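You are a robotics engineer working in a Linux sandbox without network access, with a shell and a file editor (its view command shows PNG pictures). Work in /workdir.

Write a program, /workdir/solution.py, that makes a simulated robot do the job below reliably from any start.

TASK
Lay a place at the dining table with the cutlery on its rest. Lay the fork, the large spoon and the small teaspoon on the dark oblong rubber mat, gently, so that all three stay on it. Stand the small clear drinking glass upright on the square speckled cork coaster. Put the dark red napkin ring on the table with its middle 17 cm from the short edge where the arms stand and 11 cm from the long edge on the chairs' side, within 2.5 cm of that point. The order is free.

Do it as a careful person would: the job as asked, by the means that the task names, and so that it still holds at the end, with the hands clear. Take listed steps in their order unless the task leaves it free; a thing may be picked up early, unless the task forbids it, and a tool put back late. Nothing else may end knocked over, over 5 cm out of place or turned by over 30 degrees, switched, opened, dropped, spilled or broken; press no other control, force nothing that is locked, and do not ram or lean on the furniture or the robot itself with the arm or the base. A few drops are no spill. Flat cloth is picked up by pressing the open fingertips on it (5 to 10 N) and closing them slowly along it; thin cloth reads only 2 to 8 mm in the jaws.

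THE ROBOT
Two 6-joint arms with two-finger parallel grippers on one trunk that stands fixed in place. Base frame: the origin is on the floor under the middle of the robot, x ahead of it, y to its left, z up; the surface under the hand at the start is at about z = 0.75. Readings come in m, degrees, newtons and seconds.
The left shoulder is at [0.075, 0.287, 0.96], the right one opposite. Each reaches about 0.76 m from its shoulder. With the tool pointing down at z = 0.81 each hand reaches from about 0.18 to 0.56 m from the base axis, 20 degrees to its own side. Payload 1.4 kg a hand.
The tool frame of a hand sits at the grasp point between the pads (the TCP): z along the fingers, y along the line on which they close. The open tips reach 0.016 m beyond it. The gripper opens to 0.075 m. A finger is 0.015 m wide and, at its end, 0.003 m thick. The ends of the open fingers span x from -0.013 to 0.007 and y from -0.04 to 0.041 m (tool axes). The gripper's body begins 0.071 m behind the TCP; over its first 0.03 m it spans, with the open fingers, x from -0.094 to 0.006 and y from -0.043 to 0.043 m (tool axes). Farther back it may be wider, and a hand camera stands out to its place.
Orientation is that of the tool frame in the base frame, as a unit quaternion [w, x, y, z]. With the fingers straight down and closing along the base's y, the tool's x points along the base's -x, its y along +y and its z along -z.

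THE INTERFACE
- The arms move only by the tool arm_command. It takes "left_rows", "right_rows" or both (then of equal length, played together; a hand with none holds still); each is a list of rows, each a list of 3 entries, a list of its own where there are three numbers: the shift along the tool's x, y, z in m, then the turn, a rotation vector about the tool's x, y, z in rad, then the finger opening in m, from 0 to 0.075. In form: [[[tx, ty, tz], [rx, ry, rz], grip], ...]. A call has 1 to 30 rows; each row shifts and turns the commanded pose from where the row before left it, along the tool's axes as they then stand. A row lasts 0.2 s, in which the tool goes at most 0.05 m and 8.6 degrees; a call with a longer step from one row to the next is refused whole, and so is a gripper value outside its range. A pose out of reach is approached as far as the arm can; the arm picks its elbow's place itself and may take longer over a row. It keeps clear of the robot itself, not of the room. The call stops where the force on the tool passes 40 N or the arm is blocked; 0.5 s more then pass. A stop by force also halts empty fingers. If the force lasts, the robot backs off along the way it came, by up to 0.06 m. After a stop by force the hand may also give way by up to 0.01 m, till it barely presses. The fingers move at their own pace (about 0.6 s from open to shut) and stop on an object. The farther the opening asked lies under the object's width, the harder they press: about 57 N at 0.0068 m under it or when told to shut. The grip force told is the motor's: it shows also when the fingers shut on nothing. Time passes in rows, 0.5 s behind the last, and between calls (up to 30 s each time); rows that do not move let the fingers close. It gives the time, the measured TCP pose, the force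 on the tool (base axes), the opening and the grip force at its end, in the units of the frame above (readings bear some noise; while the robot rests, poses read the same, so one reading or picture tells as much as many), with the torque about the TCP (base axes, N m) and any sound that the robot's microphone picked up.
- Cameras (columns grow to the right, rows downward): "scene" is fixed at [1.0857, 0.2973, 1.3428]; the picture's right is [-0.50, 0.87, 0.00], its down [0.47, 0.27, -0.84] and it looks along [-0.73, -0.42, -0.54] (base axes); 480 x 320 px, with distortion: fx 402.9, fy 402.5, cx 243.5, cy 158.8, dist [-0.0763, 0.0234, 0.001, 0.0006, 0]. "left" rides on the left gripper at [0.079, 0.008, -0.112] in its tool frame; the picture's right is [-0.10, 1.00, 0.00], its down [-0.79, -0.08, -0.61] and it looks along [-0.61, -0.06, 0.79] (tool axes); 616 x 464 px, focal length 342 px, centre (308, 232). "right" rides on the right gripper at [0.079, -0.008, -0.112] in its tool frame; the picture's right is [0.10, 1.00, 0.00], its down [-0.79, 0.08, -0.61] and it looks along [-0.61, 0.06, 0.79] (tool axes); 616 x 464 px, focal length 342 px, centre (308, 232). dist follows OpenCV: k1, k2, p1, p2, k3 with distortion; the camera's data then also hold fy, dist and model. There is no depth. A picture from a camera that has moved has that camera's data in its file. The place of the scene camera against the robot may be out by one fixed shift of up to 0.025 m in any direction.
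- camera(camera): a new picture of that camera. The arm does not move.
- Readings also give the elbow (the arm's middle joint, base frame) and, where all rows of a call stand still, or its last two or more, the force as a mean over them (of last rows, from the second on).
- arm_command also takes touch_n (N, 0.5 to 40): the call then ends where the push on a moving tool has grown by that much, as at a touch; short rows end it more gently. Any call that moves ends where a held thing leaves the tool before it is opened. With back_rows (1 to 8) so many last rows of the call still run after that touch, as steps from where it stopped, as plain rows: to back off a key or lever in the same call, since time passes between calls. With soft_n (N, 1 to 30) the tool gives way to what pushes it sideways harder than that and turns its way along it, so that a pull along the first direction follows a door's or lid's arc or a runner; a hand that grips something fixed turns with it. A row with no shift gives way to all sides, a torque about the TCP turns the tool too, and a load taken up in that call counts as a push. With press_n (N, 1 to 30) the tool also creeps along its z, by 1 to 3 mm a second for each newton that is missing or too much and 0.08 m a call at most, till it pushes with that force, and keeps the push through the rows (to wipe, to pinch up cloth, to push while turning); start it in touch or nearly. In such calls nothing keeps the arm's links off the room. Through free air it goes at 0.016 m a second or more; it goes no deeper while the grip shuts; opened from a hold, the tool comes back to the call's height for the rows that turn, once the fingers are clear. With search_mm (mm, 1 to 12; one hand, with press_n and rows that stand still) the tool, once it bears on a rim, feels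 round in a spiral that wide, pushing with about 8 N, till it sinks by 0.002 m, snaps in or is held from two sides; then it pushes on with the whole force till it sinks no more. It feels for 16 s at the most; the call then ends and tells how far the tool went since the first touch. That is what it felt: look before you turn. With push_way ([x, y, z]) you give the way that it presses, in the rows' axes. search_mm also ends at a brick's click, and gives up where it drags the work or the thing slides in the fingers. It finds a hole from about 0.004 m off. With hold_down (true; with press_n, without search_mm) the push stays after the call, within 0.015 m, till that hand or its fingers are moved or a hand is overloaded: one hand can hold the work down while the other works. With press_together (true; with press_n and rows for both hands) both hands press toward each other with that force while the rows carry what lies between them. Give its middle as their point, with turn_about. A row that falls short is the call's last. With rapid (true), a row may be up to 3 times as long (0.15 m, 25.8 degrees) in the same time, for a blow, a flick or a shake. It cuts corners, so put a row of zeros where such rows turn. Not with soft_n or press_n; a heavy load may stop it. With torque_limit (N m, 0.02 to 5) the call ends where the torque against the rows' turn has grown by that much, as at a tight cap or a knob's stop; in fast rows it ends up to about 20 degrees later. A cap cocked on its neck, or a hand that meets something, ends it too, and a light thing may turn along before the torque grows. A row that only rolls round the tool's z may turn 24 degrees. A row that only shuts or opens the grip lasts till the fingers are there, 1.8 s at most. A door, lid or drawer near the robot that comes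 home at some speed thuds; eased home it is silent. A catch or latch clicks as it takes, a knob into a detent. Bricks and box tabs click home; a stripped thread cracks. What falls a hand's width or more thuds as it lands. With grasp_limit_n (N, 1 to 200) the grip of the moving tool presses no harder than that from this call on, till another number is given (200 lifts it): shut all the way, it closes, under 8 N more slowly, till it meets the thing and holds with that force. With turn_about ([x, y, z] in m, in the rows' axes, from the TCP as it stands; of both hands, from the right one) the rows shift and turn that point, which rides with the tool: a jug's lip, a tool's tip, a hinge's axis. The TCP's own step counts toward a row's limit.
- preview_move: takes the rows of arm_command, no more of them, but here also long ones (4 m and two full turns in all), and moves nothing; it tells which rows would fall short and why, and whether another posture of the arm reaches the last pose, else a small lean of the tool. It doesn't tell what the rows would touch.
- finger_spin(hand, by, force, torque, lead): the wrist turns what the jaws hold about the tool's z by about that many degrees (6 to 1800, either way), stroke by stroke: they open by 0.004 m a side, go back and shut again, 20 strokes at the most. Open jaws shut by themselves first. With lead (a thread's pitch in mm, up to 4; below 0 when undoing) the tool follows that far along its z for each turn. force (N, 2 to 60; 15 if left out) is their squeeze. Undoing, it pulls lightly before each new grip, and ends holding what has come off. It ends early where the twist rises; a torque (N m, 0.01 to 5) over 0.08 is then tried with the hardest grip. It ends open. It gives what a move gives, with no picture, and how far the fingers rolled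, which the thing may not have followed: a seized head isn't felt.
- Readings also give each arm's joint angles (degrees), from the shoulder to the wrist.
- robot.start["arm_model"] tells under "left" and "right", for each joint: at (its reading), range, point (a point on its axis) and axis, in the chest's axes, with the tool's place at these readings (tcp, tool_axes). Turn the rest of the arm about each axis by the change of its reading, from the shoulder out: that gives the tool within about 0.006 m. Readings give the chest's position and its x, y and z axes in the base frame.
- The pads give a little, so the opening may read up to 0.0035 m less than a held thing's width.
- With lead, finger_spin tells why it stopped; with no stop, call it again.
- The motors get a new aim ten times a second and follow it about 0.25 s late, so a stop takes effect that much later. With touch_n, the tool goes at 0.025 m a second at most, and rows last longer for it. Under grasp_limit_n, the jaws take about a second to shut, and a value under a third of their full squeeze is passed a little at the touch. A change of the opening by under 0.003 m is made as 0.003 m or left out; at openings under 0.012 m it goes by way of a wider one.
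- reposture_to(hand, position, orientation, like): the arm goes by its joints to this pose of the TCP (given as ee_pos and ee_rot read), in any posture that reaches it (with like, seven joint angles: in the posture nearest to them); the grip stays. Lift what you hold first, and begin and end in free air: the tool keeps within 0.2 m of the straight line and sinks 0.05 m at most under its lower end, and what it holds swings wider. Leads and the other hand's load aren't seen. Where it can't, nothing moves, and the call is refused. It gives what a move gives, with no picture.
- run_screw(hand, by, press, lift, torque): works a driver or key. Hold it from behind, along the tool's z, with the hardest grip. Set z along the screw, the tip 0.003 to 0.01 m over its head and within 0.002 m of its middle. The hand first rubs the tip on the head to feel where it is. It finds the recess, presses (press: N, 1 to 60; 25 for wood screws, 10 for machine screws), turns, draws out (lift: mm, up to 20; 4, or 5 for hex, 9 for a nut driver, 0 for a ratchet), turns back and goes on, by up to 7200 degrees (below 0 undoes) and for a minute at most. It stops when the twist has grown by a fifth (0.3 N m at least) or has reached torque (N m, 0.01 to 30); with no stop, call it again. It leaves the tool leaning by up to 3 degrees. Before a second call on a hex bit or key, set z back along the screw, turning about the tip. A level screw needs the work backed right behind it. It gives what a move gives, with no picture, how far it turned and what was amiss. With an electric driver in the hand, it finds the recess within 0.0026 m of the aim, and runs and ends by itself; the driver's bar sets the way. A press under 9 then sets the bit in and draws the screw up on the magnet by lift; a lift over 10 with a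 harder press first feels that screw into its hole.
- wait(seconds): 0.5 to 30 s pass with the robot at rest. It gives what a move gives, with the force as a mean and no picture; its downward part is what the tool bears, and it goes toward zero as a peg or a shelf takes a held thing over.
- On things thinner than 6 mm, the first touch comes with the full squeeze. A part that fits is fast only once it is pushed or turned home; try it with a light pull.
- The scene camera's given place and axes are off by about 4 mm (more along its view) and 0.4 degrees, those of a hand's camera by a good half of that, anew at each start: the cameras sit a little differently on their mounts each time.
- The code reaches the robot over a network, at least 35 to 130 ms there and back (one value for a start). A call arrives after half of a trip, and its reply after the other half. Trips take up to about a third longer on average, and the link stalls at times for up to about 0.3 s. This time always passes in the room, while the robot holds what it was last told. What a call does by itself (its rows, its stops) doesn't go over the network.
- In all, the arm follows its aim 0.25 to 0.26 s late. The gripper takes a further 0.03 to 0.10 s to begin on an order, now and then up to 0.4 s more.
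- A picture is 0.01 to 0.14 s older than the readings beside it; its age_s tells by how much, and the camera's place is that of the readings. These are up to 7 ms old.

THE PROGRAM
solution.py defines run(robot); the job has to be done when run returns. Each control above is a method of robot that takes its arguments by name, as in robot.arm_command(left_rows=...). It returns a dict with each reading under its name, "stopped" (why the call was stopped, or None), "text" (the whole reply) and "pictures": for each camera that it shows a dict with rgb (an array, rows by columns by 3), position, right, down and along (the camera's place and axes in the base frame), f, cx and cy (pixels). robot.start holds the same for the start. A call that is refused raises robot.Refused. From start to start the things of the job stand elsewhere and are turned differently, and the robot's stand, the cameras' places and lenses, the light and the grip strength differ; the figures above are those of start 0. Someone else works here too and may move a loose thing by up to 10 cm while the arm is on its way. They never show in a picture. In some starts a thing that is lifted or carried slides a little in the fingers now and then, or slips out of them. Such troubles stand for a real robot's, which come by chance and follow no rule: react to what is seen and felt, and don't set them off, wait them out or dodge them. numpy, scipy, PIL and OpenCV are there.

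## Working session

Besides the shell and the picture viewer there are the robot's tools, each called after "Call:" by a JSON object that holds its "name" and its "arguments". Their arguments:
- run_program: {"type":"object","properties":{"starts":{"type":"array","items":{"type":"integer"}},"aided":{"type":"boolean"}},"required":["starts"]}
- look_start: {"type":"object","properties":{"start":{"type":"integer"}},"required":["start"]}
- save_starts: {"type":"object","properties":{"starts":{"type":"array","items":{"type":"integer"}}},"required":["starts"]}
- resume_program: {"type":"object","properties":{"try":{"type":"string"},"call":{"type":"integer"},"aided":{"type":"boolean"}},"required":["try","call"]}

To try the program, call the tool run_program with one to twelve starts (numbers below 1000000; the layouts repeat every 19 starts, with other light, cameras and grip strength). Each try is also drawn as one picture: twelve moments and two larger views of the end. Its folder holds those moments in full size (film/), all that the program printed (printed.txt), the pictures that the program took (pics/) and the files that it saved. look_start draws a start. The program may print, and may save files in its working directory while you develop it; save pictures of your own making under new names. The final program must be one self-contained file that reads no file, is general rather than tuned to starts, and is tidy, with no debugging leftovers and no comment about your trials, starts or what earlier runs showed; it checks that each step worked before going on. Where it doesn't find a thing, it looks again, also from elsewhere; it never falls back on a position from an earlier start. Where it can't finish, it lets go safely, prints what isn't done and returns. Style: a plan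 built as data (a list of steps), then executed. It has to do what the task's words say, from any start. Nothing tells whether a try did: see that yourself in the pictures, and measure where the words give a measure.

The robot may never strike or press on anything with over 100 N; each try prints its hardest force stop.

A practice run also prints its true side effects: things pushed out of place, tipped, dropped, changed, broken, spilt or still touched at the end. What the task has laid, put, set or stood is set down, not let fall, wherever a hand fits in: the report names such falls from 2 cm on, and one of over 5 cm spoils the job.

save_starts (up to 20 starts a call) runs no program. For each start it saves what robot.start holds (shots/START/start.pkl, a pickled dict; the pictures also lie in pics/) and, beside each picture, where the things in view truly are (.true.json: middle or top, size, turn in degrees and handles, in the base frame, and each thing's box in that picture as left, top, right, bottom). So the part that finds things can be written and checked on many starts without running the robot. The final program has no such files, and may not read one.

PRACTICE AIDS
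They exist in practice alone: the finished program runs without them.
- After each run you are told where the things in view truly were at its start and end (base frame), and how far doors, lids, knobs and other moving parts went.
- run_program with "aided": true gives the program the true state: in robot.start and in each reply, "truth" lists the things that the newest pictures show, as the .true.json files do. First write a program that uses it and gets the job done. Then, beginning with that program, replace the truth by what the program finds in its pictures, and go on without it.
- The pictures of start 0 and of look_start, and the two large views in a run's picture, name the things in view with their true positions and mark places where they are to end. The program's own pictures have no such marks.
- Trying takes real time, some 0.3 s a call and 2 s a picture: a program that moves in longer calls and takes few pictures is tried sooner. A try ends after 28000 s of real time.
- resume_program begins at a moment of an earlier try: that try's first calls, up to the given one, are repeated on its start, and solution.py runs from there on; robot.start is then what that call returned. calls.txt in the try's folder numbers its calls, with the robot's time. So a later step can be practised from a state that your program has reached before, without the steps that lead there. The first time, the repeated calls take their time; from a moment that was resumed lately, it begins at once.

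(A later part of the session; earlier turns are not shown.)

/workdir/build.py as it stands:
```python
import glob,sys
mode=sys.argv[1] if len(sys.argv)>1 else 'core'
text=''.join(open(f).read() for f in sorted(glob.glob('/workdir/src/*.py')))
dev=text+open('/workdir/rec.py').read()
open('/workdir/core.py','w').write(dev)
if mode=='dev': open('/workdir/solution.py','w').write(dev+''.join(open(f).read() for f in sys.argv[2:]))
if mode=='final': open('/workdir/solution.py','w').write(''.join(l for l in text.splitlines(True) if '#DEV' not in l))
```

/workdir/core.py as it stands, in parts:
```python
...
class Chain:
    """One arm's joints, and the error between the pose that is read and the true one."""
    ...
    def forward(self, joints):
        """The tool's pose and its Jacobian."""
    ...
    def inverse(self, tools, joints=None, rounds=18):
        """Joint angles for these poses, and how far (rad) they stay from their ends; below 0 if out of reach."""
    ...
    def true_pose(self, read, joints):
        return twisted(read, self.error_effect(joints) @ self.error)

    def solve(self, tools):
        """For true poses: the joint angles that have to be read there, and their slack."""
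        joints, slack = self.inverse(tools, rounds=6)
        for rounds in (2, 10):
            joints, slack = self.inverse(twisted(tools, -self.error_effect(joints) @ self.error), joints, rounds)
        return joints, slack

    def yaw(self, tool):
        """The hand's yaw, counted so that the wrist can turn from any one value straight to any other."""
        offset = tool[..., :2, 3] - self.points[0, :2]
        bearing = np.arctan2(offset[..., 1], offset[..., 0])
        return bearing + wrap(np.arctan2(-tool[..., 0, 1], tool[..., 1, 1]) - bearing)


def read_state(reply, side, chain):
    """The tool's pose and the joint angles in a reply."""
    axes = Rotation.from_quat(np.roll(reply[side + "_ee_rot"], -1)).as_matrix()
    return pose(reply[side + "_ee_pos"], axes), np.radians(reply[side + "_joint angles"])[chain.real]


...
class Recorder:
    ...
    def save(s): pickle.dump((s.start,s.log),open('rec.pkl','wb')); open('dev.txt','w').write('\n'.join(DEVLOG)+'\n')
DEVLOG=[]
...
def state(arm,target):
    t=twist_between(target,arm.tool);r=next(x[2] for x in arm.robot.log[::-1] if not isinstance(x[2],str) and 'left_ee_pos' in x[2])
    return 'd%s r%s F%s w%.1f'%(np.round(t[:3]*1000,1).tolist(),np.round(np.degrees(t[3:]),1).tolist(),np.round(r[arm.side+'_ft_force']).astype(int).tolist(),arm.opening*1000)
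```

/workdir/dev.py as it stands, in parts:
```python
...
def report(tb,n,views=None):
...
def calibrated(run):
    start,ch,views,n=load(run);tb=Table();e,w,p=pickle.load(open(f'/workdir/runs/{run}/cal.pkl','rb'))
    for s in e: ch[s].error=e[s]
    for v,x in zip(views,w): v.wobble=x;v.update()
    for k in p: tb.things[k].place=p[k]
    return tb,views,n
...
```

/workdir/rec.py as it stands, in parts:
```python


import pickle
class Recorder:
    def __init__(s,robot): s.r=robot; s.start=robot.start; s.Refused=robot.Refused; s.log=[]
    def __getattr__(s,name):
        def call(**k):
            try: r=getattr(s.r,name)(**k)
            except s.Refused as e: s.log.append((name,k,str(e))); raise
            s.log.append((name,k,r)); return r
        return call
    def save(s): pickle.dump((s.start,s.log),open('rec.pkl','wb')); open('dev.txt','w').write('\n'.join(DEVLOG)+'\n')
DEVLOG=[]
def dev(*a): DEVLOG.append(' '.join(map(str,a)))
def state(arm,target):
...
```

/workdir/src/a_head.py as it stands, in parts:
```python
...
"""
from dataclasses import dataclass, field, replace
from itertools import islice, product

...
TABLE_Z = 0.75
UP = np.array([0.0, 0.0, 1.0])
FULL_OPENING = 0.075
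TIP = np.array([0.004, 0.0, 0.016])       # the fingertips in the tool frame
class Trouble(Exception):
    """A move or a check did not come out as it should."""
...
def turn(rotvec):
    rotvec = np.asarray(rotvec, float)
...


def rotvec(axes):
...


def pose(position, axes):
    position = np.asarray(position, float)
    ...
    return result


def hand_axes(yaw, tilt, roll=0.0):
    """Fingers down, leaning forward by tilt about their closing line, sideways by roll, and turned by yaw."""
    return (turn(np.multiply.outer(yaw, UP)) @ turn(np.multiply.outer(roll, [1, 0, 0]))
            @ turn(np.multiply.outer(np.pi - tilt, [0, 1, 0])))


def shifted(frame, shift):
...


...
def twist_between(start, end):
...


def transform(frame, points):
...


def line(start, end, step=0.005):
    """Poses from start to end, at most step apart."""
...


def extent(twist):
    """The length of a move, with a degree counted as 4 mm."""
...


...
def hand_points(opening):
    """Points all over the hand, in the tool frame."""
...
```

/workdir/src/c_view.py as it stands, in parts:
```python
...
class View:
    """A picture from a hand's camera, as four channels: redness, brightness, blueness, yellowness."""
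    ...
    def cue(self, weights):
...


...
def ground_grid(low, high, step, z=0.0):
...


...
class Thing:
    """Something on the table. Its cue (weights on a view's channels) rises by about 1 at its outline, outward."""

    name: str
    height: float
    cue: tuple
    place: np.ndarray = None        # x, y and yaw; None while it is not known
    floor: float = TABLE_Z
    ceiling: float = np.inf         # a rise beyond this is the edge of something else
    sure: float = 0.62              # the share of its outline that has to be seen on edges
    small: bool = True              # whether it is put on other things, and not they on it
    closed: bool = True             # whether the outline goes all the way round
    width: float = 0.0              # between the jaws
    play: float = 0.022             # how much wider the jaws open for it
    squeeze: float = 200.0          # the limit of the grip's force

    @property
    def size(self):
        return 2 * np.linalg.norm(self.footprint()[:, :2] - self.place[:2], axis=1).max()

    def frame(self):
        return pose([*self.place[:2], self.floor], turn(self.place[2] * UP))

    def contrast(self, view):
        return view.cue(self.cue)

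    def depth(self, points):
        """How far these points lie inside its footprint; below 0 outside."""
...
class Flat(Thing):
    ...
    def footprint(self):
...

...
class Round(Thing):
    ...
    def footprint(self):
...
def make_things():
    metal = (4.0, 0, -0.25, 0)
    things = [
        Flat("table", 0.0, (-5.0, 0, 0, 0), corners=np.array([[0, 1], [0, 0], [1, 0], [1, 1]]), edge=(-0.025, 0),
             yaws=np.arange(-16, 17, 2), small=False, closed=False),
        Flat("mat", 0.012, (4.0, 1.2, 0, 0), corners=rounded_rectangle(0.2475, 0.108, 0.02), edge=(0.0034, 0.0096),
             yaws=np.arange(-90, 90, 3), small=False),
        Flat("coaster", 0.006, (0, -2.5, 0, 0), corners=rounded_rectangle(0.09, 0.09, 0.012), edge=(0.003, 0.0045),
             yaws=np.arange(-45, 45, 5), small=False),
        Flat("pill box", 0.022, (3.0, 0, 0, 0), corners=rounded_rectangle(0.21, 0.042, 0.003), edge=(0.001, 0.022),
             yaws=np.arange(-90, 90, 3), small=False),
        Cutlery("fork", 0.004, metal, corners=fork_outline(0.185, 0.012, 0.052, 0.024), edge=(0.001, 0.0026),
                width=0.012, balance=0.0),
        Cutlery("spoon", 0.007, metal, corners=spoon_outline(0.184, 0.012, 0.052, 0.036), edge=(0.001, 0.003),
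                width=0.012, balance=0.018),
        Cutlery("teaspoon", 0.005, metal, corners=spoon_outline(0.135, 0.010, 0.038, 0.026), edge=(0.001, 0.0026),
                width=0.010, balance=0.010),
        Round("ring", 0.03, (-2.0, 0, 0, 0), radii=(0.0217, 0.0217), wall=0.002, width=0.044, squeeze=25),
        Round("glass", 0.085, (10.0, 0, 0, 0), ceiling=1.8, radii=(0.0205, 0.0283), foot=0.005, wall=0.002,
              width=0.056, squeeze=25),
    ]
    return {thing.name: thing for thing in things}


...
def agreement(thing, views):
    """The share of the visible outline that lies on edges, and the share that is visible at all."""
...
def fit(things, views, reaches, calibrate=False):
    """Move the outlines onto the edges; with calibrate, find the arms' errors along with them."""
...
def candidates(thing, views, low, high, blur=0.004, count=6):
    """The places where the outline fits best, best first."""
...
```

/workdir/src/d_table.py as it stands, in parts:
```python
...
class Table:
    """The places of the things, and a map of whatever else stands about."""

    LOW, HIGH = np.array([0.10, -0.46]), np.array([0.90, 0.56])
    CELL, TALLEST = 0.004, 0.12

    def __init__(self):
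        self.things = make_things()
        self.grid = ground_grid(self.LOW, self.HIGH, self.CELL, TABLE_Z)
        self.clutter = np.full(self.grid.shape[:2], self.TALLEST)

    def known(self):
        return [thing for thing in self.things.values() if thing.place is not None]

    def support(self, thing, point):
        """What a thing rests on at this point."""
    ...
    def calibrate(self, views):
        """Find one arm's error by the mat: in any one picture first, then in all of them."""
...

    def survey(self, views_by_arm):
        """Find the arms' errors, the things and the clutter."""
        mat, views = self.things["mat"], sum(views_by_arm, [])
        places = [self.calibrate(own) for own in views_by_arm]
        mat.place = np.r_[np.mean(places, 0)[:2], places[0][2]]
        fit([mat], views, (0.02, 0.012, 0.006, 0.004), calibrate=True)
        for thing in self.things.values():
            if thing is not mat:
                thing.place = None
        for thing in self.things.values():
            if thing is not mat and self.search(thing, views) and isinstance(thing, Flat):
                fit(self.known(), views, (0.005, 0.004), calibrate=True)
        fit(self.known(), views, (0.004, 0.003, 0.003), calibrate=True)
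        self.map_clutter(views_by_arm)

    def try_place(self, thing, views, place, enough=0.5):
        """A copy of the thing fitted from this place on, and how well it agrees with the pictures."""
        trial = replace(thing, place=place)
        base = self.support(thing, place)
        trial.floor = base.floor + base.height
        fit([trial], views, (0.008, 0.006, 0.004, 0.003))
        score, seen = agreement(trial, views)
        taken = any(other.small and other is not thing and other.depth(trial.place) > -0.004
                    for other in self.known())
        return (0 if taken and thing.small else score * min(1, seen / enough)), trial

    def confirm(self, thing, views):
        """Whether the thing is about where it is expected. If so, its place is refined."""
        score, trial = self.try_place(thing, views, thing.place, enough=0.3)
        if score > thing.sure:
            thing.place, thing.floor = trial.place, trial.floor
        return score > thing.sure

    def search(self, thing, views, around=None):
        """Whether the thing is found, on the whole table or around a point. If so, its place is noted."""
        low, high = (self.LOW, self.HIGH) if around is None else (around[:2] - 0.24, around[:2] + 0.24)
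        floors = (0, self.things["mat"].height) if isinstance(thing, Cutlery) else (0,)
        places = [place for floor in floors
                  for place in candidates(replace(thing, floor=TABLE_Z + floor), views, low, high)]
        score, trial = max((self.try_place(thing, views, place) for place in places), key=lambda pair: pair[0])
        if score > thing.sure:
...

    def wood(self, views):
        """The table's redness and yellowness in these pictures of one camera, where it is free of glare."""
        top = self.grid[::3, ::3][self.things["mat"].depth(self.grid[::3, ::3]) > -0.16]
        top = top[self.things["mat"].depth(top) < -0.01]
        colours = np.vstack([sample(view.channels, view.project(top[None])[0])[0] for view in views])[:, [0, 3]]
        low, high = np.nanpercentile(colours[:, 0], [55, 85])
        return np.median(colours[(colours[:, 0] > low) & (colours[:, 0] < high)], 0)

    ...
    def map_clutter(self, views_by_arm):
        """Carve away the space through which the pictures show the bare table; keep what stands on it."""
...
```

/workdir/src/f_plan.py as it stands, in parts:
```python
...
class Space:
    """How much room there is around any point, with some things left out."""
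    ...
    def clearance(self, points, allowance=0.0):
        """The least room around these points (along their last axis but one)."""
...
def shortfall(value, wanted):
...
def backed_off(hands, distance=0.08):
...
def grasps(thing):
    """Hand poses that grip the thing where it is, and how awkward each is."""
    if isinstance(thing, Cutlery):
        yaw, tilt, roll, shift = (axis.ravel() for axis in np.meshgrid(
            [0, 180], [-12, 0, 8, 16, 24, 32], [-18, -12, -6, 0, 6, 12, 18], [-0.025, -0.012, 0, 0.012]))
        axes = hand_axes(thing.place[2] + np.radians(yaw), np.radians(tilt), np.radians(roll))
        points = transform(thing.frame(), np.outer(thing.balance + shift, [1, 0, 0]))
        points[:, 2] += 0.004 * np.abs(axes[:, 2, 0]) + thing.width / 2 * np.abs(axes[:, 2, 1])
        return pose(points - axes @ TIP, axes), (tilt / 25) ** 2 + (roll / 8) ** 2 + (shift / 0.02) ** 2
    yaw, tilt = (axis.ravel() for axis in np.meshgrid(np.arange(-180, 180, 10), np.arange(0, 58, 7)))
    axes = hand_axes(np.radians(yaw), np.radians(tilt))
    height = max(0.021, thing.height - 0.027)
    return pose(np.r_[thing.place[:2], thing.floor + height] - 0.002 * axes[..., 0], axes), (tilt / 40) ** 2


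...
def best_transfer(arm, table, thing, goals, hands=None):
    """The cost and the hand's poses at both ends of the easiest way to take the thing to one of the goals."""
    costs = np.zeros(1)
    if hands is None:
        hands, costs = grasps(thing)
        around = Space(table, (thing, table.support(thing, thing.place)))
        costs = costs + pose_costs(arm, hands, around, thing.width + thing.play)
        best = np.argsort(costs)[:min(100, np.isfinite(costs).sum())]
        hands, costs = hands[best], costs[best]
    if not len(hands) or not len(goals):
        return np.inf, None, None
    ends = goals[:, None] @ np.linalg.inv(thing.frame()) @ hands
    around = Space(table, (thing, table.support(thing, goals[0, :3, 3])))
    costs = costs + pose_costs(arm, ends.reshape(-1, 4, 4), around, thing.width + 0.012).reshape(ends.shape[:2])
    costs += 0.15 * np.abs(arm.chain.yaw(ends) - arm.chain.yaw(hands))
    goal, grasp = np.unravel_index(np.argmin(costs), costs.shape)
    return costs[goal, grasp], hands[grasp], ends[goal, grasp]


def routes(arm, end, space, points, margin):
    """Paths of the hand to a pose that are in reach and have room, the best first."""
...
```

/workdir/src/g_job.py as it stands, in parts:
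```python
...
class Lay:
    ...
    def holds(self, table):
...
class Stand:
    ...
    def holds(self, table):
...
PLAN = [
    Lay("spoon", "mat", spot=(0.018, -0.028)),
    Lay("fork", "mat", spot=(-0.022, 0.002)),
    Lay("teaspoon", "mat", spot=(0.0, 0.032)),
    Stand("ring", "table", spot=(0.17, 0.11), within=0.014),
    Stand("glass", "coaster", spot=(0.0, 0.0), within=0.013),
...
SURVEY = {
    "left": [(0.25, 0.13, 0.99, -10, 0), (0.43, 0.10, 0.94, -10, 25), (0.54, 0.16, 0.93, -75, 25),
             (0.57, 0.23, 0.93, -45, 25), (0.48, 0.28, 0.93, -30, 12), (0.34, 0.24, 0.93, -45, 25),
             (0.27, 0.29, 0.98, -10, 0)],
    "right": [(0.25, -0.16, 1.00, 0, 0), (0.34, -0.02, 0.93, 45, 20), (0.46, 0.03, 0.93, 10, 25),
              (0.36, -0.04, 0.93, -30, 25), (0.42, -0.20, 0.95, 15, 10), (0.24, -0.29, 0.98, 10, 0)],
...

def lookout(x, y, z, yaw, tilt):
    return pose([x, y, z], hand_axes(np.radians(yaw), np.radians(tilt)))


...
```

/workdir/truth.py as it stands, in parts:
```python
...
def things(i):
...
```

View /workdir/v/a.png

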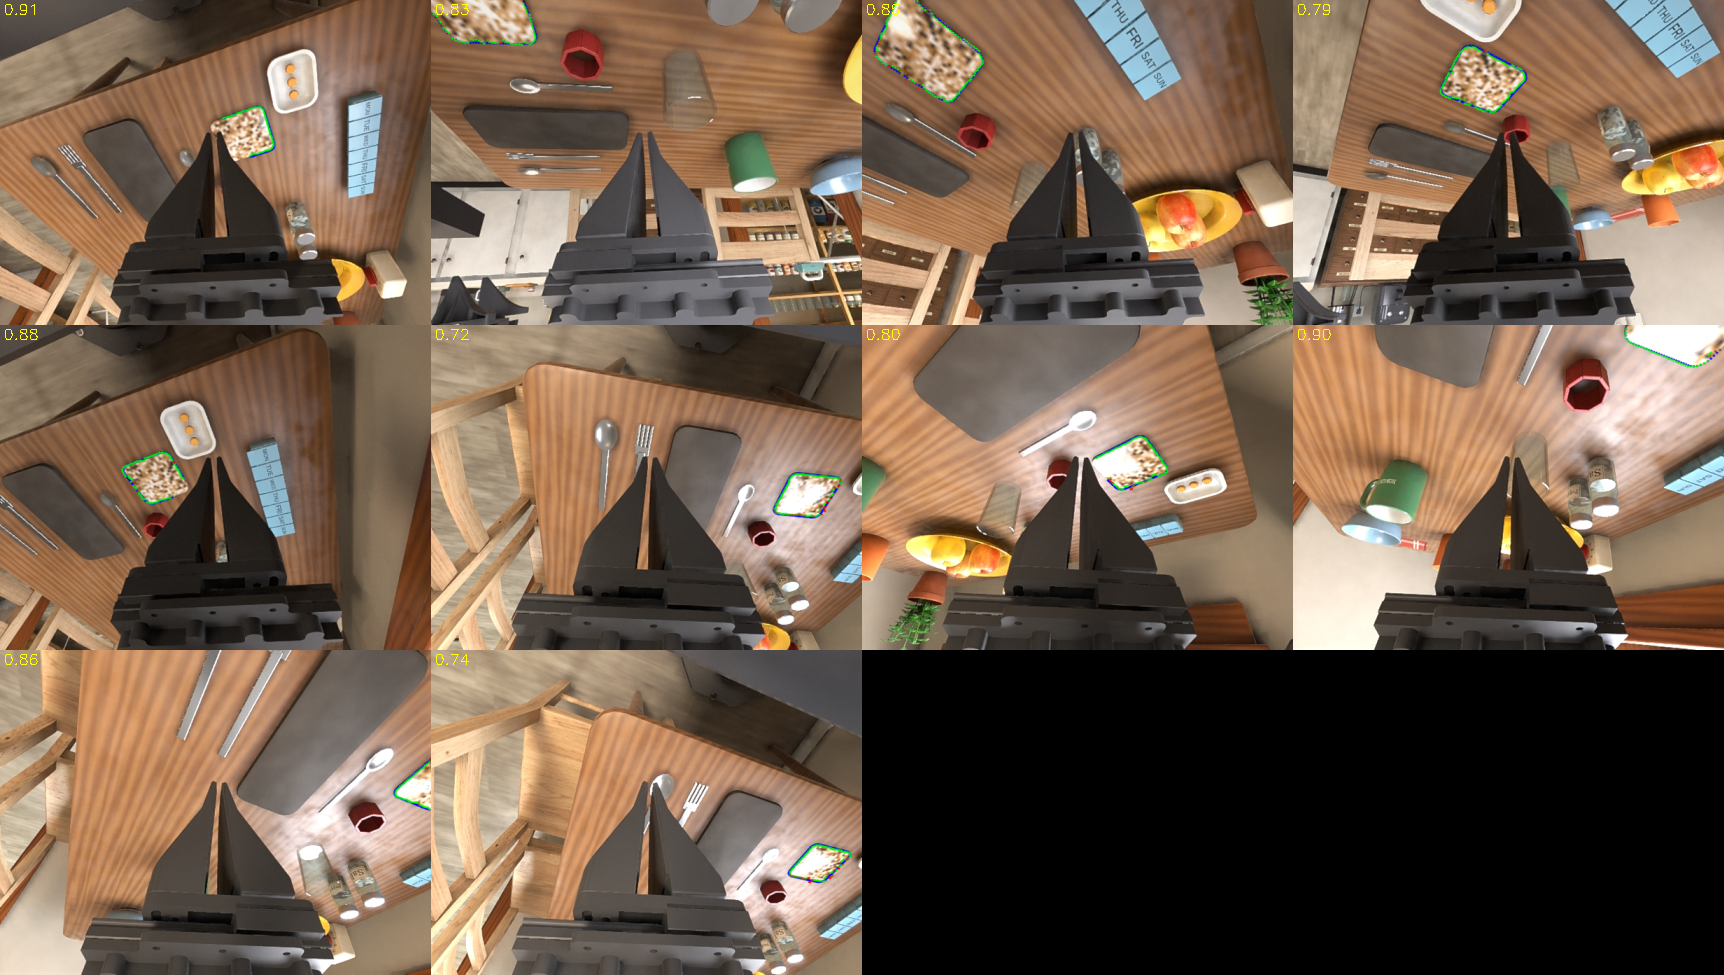

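```bash
cd /workdir && cp -r src src_v1 && python3 - <<'E'
import re
def sub(f,a,b,cnt=1):
    s=open(f).read();assert a in s,(f,a);open(f,'w').write(s.replace(a,b,cnt))
# --- head
sub('src/a_head.py','''def hand_axes(yaw, tilt, roll=0.0):
    """Fingers down, leaning forward by tilt about their closing line, sideways by roll, and turned by yaw."""
    return (turn(np.multiply.outer(yaw, UP)) @ turn(np.multiply.outer(roll, [1, 0, 0]))
            @ turn(np.multiply.outer(np.pi - tilt, [0, 1, 0])))
''','''def hand_axes(yaw, tilt):
    """Fingers down, leaning forward by tilt about their closing line, and turned by yaw."""
    return turn(np.multiply.outer(yaw, UP)) @ turn(np.multiply.outer(np.pi - tilt, [0, 1, 0]))
''')
# --- things
sub('src/c_view.py','''    sure: float = 0.62              # the share of its outline that has to be seen on edges
''','')
sub('src/c_view.py','''    squeeze: float = 200.0          # the limit of the grip's force
''','''    squeeze: float = 200.0          # the limit of the grip's force
    weight: float = 0.0             # in N, if it is enough to pull the arm down
''')
sub('src/c_view.py','''    def contrast(self, view):
        return view.cue(self.cue)
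''','''    def move_to(self, frame):
        self.place, self.floor = np.r_[frame[:2, 3], np.arctan2(frame[1, 0], frame[0, 0])], frame[2, 3]

    def contrast(self, view):
        return view.cue(self.cue)
''')
sub('src/c_view.py','width=0.056, squeeze=25)','width=0.056, squeeze=25, weight=2.0)')
# --- table
s=open('src/d_table.py').read()
a=s.index('    def survey(self');b=s.index('    def wood(self')
s=s[:a]+'''    def survey(self, views_by_arm):
        """Find the arms' errors, the things and the clutter."""
        mat, views = self.things["mat"], sum(views_by_arm, [])
        if mat.place is None or not self.locate(mat, views):
            places = [self.calibrate(own) for own in views_by_arm]
            mat.place = np.r_[np.mean(places, 0)[:2], places[0][2]]
        fit([mat], views, (0.02, 0.012, 0.006, 0.004), calibrate=True)
        expected = {thing: thing.place for thing in self.things.values() if thing is not mat}
        for thing in expected:
            thing.place = None
        for thing in 2 * list(expected):
            if thing.place is None and self.locate(thing, views, expected[thing], np.inf) and isinstance(thing, Flat):
                fit(self.known(), views, (0.005, 0.004), calibrate=True)
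        fit(self.known(), views, (0.004, 0.003, 0.003), calibrate=True)
        self.map_clutter(views_by_arm)

    def try_place(self, thing, views, place, enough):
        """How well the thing agrees with the pictures when it is fitted from this place on, and its frame then."""
        trial = replace(thing, place=place)
        base = self.support(thing, place)
        trial.floor = base.floor + base.height
        fit([trial], views, (0.008, 0.006, 0.004, 0.003))
        score, seen = agreement(trial, views)
        taken = any(other.small and other is not thing and other.depth(trial.place) > -0.004
                    for other in self.known())
        return (0 if taken and thing.small else score * min(1, seen / enough)), trial.frame()

    def locate(self, thing, views, expected=None, within=0.14):
        """Whether the thing is seen where it is expected or within that distance. If so, its place is noted."""
        expected, trials = thing.place if expected is None else expected, []
        low, high, centre = self.LOW, self.HIGH, np.zeros(2)
        if expected is not None:
            score, frame = self.try_place(thing, views, expected, enough=0.3)
            trials, centre = [(score + self.BENEFIT, frame)], expected[:2]
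            low, high = np.maximum(low, centre - within - 0.1), np.minimum(high, centre + within + 0.1)
        if not trials or trials[0][0] < 0.95:
            for floor in (0, self.things["mat"].height) if isinstance(thing, Cutlery) else (0,):
                trials += [self.try_place(thing, views, place, enough=0.5)
                           for place in candidates(replace(thing, floor=TABLE_Z + floor), views, low, high)
                           if np.linalg.norm(place[:2] - centre) < within]
        score, frame = max(trials, key=lambda trial: trial[0])
        dev("  locate", thing.name, len(views), ["%.2f" % t[0] for t in trials[:1] + sorted(trials[1:], key=lambda t: -t[0])[:2]], np.round((frame[:2, 3] - centre) * 1000, 1))  #DEV
        if score > self.SURE:
            thing.move_to(frame)
        return score > self.SURE

'''+s[b:]
s=s.replace('''    CELL, TALLEST = 0.004, 0.12
''','''    CELL, TALLEST = 0.004, 0.12
    SURE = 0.62             # the share of a thing's outline that has to be seen on edges
    BENEFIT = 0.15          # how much less will do where it is expected
''')
open('src/d_table.py','w').write(s)
# --- grasps
s=open('src/f_plan.py').read()
a=s.index('        yaw, tilt, roll, shift');b=s.index('    yaw, tilt = (axis')
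s=s[:a]+'''        yaw, tilt, shift = (axis.ravel() for axis in np.meshgrid(
            [0, 180], np.arange(-16, 50, 8), [-0.045, -0.03, -0.02, -0.01, 0, 0.01]))
        axes = hand_axes(thing.place[2] + np.radians(yaw), np.radians(tilt))
        points = transform(thing.frame(), np.outer(thing.balance + shift, [1, 0, 0]))
        points[:, 2] += 0.004 * np.abs(axes[:, 2, 0])
        return pose(points - axes @ TIP, axes), (tilt / 25) ** 2 + (shift / 0.02) ** 2
'''+s[b:]
s=s.replace('''        best = np.argsort(costs)[:min(100''','''        for failed in arm.failed:
            costs += 4 * (extent(twist_between(failed, hands)) < 0.05)
        best = np.argsort(costs)[:min(100''')
open('src/f_plan.py','w').write(s)
E
cat > src/e_arm.py <<'E'


# ---------------------------------------------------------------- an arm

class Arm:
    """Moves one hand along true poses and takes pictures with its camera."""

    FRICTION = np.radians([0.15, 0.5, 0.42, 0.33, 0.28, 0.33])      # how far each joint trails its aim
    STIFFNESS = np.array([80, 80, 80, 20, 20, 20])                  # N m per rad

    def __init__(self, robot, side):
        self.robot, self.side, self.chain = robot, side, Chain(robot.start, side)
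        self.note(robot.start)
        self.aim, self.grip = self.read, FULL_OPENING
        self.thing = self.hold = None       # what it holds, and the pose of that in the tool frame
        self.load = 0.0                     # the weight that it bears
        self.failed = []                    # grasps that came to nothing

    def note(self, reply):
        self.read, self.joints = read_state(reply, self.side, self.chain)
        self.opening = reply[self.side + "_grip_width"]

    @property
    def tool(self):
        return self.chain.true_pose(self.read, self.joints)

    def grips(self, thing):
        return -0.005 < self.opening - thing.width < 0.007

    def rows(self, aims):
        steps = np.linalg.inv(np.concatenate([self.aim[None], aims[:-1]])) @ aims
        return {self.side + "_rows": [[step[:3, 3].tolist(), rotvec(step[:3, :3]).tolist(), self.grip]
                                      for step in steps]}

    def play(self, aims, **options):
        """Send the hand through these poses (as read), and check that it got through with what it holds."""
        aims = np.concatenate([line(start, end, 0.034)[1:] for start, end in zip([self.aim, *aims], aims)])
        for part in np.array_split(aims, (len(aims) + 29) // 30):
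            reply = self.robot.arm_command(**self.rows(part), **options)
            self.note(reply)
            stopped = reply["stopped"] or next((key for key in reply if "out of reach" in key), None)
            self.aim = self.read if stopped else part[-1]
            if stopped: dev("STOPPED", reply["text"][:900].replace("\n", " | "))  #DEV
            if self.thing and not self.grips(self.thing):
                raise Trouble(f"the {self.thing.name} slipped out of the fingers")
            if stopped:
                raise Trouble(f"the {self.side} arm was stopped: {stopped}")

    def against_load(self, joints):
        """The joints' aims that keep the load from pulling them away from these angles."""
        return joints + self.load * self.chain.forward(joints)[1][..., 2, :] / self.STIFFNESS

    def aims(self, path, step):
        """Aims along a path of true poses: eased in and out, and ahead of each joint by its friction."""
        lengths = np.r_[0, np.cumsum(extent(twist_between(path[:-1], path[1:])) + 1e-9)]
        count = int(lengths[-1] / step) + 3
        paces = np.minimum(np.minimum(np.arange(count), np.arange(count)[::-1]) + 1, 3)
        marks = np.r_[0, np.cumsum(paces)] / paces.sum() * lengths[-1]
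        joints = np.array([np.interp(marks, lengths, joint) for joint in self.chain.solve(path)[0].T]).T
        lead = self.FRICTION * np.clip(np.diff(joints, axis=0) / 5e-4, -1, 1)
        return self.chain.forward(self.against_load(joints[1:]) + lead)[0]

    def can_follow(self, path):
        """Whether the robot finds this path in reach and clear of its own body."""
        return "every row is in reach" in self.robot.preview_move(
            **self.rows(self.aims(path, max(0.02, len(path) * 0.005 / 24))))

    def follow(self, path, step):
        self.play(self.aims(path, step))

    def move_to(self, target, step):
        self.follow(line(self.tool, target), step)

    def settle(self, target, within=0.0015):
        """Correct the aim, with little force, until the hand rests at this true pose."""
        wanted = self.chain.solve(target)[0]
        sag = self.against_load(wanted) - wanted
        for _ in range(4):
            if extent(twist_between(self.tool, target)) < within:
                return
            reached, aimed = self.chain.inverse(np.array([self.read, self.aim]))[0]
            miss, lead = wanted - reached, aimed - reached - sag
            push = np.sign(miss) * np.clip(lead * np.sign(miss), self.FRICTION, 4 * self.FRICTION)
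            self.play(self.chain.forward((wanted + sag + np.where(np.abs(miss) > 1e-3, push, lead))[None])[0])
        if extent(twist_between(self.tool, target)) > 0.012:
            raise Trouble(f"something is in the way of the {self.side} hand")

    def set_grip(self, opening, **options):
        self.grip = float(min(FULL_OPENING, opening))
        self.play(np.array([self.aim] * 2), **options)

    def withdraw(self, height):
        """Back the hand away from the table to this height, as far as that is in reach."""
        rise = TABLE_Z + height - self.tool[2, 3]
        path = line(self.tool, backed_off(self.tool, max(0, rise)))
        path = path[np.cumsum(self.chain.solve(path)[1] < -0.02) == 0]
        if len(path) > 2:
            self.follow(path, 0.012)

    def look(self):
        self.note(self.robot.wait(seconds=0.5))
        picture = self.robot.camera(camera=self.side)["pictures"][self.side]
        return View(picture, self.chain, self.read, self.joints, self.opening)
E
python3 - <<'E'
s=open('/workdir/src/g_job.py').read()
a=s.index('def lookout(')
s=s[:a]+'''# How the lookouts change from one survey to the next, so that what was not found is looked for from elsewhere.
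VARIATIONS = [(0, 0, 0, 0, 0), (0.015, -0.025, 0.01, 14, 4), (-0.02, 0.025, 0.015, -14, 6)]
MOST_MOVES, MOST_TROUBLES = 40, 20


def lookout(x, y, z, yaw, tilt):
    return pose([x, y, z], hand_axes(np.radians(yaw), np.radians(tilt)))


class Job:
    """Carries out the steps with both arms."""

    def __init__(self, robot):
        self.arms = [Arm(robot, side) for side in SURVEY]
        self.table = Table()
        self.variations = cycle(VARIATIONS)
        self.troubles = (Trouble, robot.Refused)

    # -- moving

    def way(self, arm, end):
        """A path for the hand and what it holds to a pose, clear of everything; None if there is none."""
        points = hand_points(max(arm.grip, arm.opening))
        if arm.thing:
            outline = transform(np.linalg.inv(arm.thing.frame()), arm.thing.footprint())
            points = np.vstack([points, transform(arm.hold, outline)])
        paths = routes(arm, end, Space(self.table, (arm.thing,)), points, 0.018 if arm.thing else 0.035)
        return next((path for path in islice(paths, 6) if arm.can_follow(path)), None)

    def travel(self, arm, end):
        path = self.way(arm, end)
        if path is None:
            dev("preview", arm.robot.log[-1][2]["text"][:300])  #DEV
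            raise Trouble(f"no free way was found for the {arm.side} arm")
        dev("travel", arm.side, len(path), "top %.3f" % path[:, 2, 3].max())  #DEV
        arm.follow(path, 0.018 if arm.thing else 0.026)

    def park(self, arm):
        rest = lookout(*SURVEY[arm.side][-1])
        if extent(twist_between(arm.tool, rest)) > 0.04:
            self.travel(arm, rest)

    def make_way(self, arm):
        for other in self.arms:
            if other is not arm:
                self.park(other)

    # -- looking

    def survey(self):
        """Look at the table from each hand's lookouts."""
        views_by_arm, variation = [], next(self.variations)
        for arm in self.arms:
            self.make_way(arm)
            views_by_arm.append([])
            for place in SURVEY[arm.side]:
                path = self.way(arm, lookout(*np.add(place, variation)))
                if path is not None:
                    arm.grip = 0.004 if arm.tool[2, 3] > TABLE_Z + 0.13 else arm.grip
                    arm.follow(path, 0.026)
                    views_by_arm[-1].append(arm.look())
        if not all(views_by_arm):
            raise Trouble("a hand cannot get to its lookouts")
        self.table.survey(views_by_arm)
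        dev("survey", [len(v) for v in views_by_arm], {t.name: np.round(t.place[:2] * 1000).astype(int).tolist() for t in self.table.known()})  #DEV

    def find(self, thing, arm, view=None):
        """Look for a thing from where the hand is, then with the other hand's camera. Returns how far it has moved."""
        before = thing.frame()
        riders = [other for other in self.table.known() if self.table.support(other, other.place) is thing]
        if not (self.table.locate(thing, [view or arm.look()])
                or self.table.locate(thing, [other.look() for other in self.arms if other is not arm])):
            raise Trouble(f"the {thing.name} is not to be seen where it was")
        for rider in riders:
            rider.move_to(thing.frame() @ np.linalg.inv(before) @ rider.frame())
        return np.linalg.norm(thing.depth(transform(before @ np.linalg.inv(thing.frame()), thing.footprint())), np.inf)

    # -- choosing

    def relay_goals(self, thing):
        """A free place on the table within easy reach of both arms."""
        points = ground_grid((0.26, -0.2), (0.5, 0.2), 0.01, TABLE_Z).reshape(-1, 3)
        room = np.minimum(Space(self.table, (thing,)).clearance(points[:, None]),
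                          self.table.things["table"].depth(points)) - thing.size / 2
        spans = np.max([np.linalg.norm(points[:, :2] - arm.chain.points[0, :2], axis=1) for arm in self.arms], 0)
        best = np.argmin(spans + 0.3 * shortfall(room, 0.03) + (room < 0.004))
        return pose(points[best], turn(np.outer(np.radians(np.arange(0, 360, 10)), UP)))

    def choose(self, step):
        """The easiest way to go on with a step: its cost, the grasp, the arm, and the goals if it is a relay."""
        thing, goals = self.table.things[step.thing], step.goals(self.table)
        options = [(*best_transfer(arm, self.table, thing, goals)[:2], arm, None) for arm in self.arms]
        if len(goals) and min(option[0] for option in options) > 6:
            relay = self.relay_goals(thing)
            if np.linalg.norm(relay[0, :2, 3] - thing.place[:2]) > 0.04:
                for arm in self.arms:
                    cost, grasp, _ = best_transfer(arm, self.table, thing, relay)
                    options.append((cost + 4, grasp, arm, relay))
        dev("choose", step.thing, ["%.1f" % o[0] for o in options])  #DEV
        return min(options, key=lambda option: option[0])

    def next_move(self, steps):
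        """The first of the steps that is easy now, else the easiest: with its grasp, arm and relay goals."""
        best = np.inf, None
        for step in steps:
            if best[0] > 4 and all(self.table.things[name].place is not None for name in (step.thing, step.base)):
                cost, *move = self.choose(step)
                best = (cost, (step, *move)) if cost < best[0] else best
        return best[1]

    # -- taking and setting down

    def take(self, arm, thing, grasp):
        """Come down to the thing with an eye on it, grip it and lift it a little."""
        flat, relative = isinstance(thing, Cutlery), np.linalg.inv(thing.frame()) @ grasp
        self.make_way(arm)
        arm.grip = min(FULL_OPENING, thing.width + thing.play)
        self.travel(arm, backed_off(grasp))
        for distance in (0.014,) if flat else (0.025 + thing.height / 3, 0.018):
            if self.find(thing, arm) > 0.012:
                raise Trouble(f"the {thing.name} has been moved")
            arm.move_to(backed_off(thing.frame() @ relative, distance), 0.016)
            arm.settle(backed_off(thing.frame() @ relative, distance))
            dev("near", state(arm, backed_off(thing.frame() @ relative, distance)))  #DEV
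        if self.find(thing, arm) > 0.008:
            raise Trouble(f"the {thing.name} has been moved")
        grasp = thing.frame() @ relative
        arm.move_to(shifted(grasp, -0.004 * flat * UP), 0.005)
        if not flat:
            arm.settle(grasp, 0.002)
        dev("down", state(arm, grasp))  #DEV
        arm.set_grip(0, grasp_limit_n=thing.squeeze)
        dev("shut", state(arm, grasp))  #DEV
        if not arm.grips(thing):
            raise Trouble(f"the {thing.name} was not gripped")
        arm.thing, arm.hold, arm.load = thing, np.linalg.inv(arm.tool) @ thing.frame(), thing.weight
        arm.move_to(shifted(arm.tool, 0.028 * UP), 0.008)
        dev("lifted", state(arm, grasp))  #DEV
        arm.look()  #DEV

    def carry(self, arm, goals):
        """Bring the held thing over one of the goals. Returns the hand's pose that sets it down there."""
        grasp = arm.thing.frame() @ np.linalg.inv(arm.hold)
        cost, _, end = best_transfer(arm, self.table, arm.thing, goals, grasp[None])
        if not np.isfinite(cost):
            raise Trouble(f"the {arm.thing.name} cannot be set down at its place")
        self.travel(arm, shifted(end, 0.022 * UP))
        return end

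    def deliver(self, arm, step):
        """Carry the held thing to its place on the base, wherever that is on arrival."""
        base = self.table.things[step.base]
        for _ in range(3):
            end, before = self.carry(arm, step.goals(self.table)), base.frame()
            if not base.closed or self.find(base, arm) < 0.01:
                return base.frame() @ np.linalg.inv(before) @ end
        raise Trouble(f"the {base.name} does not stay where it is")

    def set_down(self, arm, end):
        near = shifted(end, 0.01 * UP)
        arm.move_to(near, 0.008)
        arm.settle(near, 0.002)
        dev("near", state(arm, near))  #DEV
        arm.load = 0.0
        arm.move_to(shifted(end, -0.002 * UP), 0.004)
        dev("down", state(arm, end))  #DEV
        self.let_go(arm)

    def let_go(self, arm):
        """Open the hand, note where its thing is left, and back away."""
        thing, arm.thing, arm.load = arm.thing, None, 0.0
        if thing:
            thing.move_to(arm.tool @ arm.hold)
            base = self.table.support(thing, thing.place)
            thing.floor = base.floor + base.height
        if thing or 0.005 < arm.opening and not arm.grip:
            arm.set_grip(max(arm.opening, thing.width if thing else 0) + 0.012)
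        arm.withdraw(0.1 + (thing.height / 2 if thing else 0))

    def transfer(self, step, grasp, arm, relay):
        """Take the step's thing to its place or to a relay place, and see where it has come to lie."""
        thing, base = self.table.things[step.thing], self.table.things[step.base]
        dev("==", step.thing, arm.side, "relay" if relay is not None else "", "yaw %.0f" % np.degrees(arm.chain.yaw(grasp)), "tilt %.0f" % np.degrees(np.arccos(-grasp[2, 2])))  #DEV
        try:
            self.take(arm, thing, grasp)
            self.set_down(arm, self.deliver(arm, step) if relay is None else self.carry(arm, relay))
        except self.troubles as trouble:
            print(f"Trying again: {trouble}.")
            dev("!!", trouble)  #DEV
            arm.failed.append(grasp)
            self.free_hand(arm)
        else:
            view = arm.look()
            if base.closed and relay is None:
                self.find(base, arm, view)
            self.find(thing, arm, view)
            return
        self.find(thing, arm)

    def free_hand(self, arm):
        """After a trouble: if the hand still holds a thing, set it down at a free place or else right below."""
        if arm.thing and arm.grips(arm.thing):
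            try:
                return self.set_down(arm, self.carry(arm, self.relay_goals(arm.thing)))
            except self.troubles:
                if arm.thing and arm.grips(arm.thing):
                    frame = arm.tool @ arm.hold
                    base = self.table.support(arm.thing, frame[:3, 3])
                    arm.move_to(shifted(arm.tool, (base.floor + base.height - frame[2, 3]) * UP), 0.004)
        self.let_go(arm)

    # -- the whole job

    def pending(self):
        return [step for step in PLAN if not step.holds(self.table)]

    def work(self):
        """Go through the plan until a survey shows that all of it holds, or there is no way to go on."""
        surveyed, idle = False, 0
        for _ in range(MOST_MOVES):
            try:
                move = self.next_move(self.pending()) if surveyed is not None else None
                if move:
                    surveyed, idle = False, 0
                    self.transfer(*move)
                elif surveyed and not self.pending() or idle > 3:
                    return
                else:
                    idle += 1
                    self.survey()
                    surveyed = True
            except self.troubles as trouble:
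                print(f"Looking round again: {trouble}.")
                dev("!!!", trouble)  #DEV
                surveyed = None

    def finish(self):
        for arm in self.arms:
            for action in (self.free_hand, self.park):
                with suppress(*self.troubles):
                    action(arm)
        for step in self.pending():
            print(f"Not done: {step}.")


def run(robot):
    robot = Recorder(robot)  #DEV
    job = Job(robot)
    try:  #DEV
        job.work()  #DEV
        job.finish()  #DEV
    finally:  #DEV
        robot.save()  #DEV
    return  #DEV
    job.work()
    job.finish()
'''
open('/workdir/src/g_job.py','w').write(s)
s=open('/workdir/src/a_head.py').read()
s=s.replace('from dataclasses import','from contextlib import suppress\nfrom dataclasses import').replace('import islice, product','import cycle, islice, product')
open('/workdir/src/a_head.py','w').write(s)
E
python3 build.py dev && cat > t25.py <<'E'
from dev import *
import os
for run in sys.argv[1:]:
    if os.path.exists(f'runs/{run}/cal.pkl'): os.remove(f'runs/{run}/cal.pkl')
    DEVLOG.clear();t0=time.time();tb,views,n=surveyed(run);print(run,report(tb,n,views[:13]),round(time.time()-t0));print('\n'.join(DEVLOG))
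E
python3 t25.py 010_start20
```

```text
010_start20 tab(-10 7 -1)0.81 mat(-15 -10 -1)1.00 coa(7 2 -1)0.83 for(-2 1 -1)0.98 spo(-3 0 -1)0.99 tea(3 -0 -1)0.90 rin(5 -1 0)0.86 gla(5 -5 0)0.90 24
  locate table 13 ['0.72', '0.62', '0.59'] [ 224.5 -358.2]
  locate coaster 13 ['0.60', '0.46', '0.40'] [378.1 130.2]
  locate pill box 13 ['0.42', '0.32', '0.28'] [470.7 314.4]
  locate fork 13 ['0.98', '0.72', '0.50'] [ 382.1 -174.9]
  locate spoon 13 ['0.00', '0.96', '0.41'] [ 382.  -235.5]
  locate teaspoon 13 ['0.79', '0.31', '0.23'] [437.3  21.6]
  locate ring 13 ['0.85', '0.35', '0.34'] [472.7  80.9]
  locate glass 13 ['0.87', '0.49', '0.49'] [592.6  66.1]
  locate coaster 13 ['0.80', '0.47', '0.45'] [378.6 129.7]
  locate pill box 13 ['0.83', '0.33', '0.32'] [474.6 317.7]
```

```bash
cd /workdir && python3 - <<'E'
f='src/g_job.py';s=open(f).read()
a='''        return np.linalg.norm(thing.depth(transform(before @ np.linalg.inv(thing.frame()), thing.footprint())), np.inf)'''
assert a in s
s=s.replace(a,'        return extent(twist_between(before, thing.frame()))')
open(f,'w').write(s)
E
python3 build.py dev
```

```text
(no output)
```

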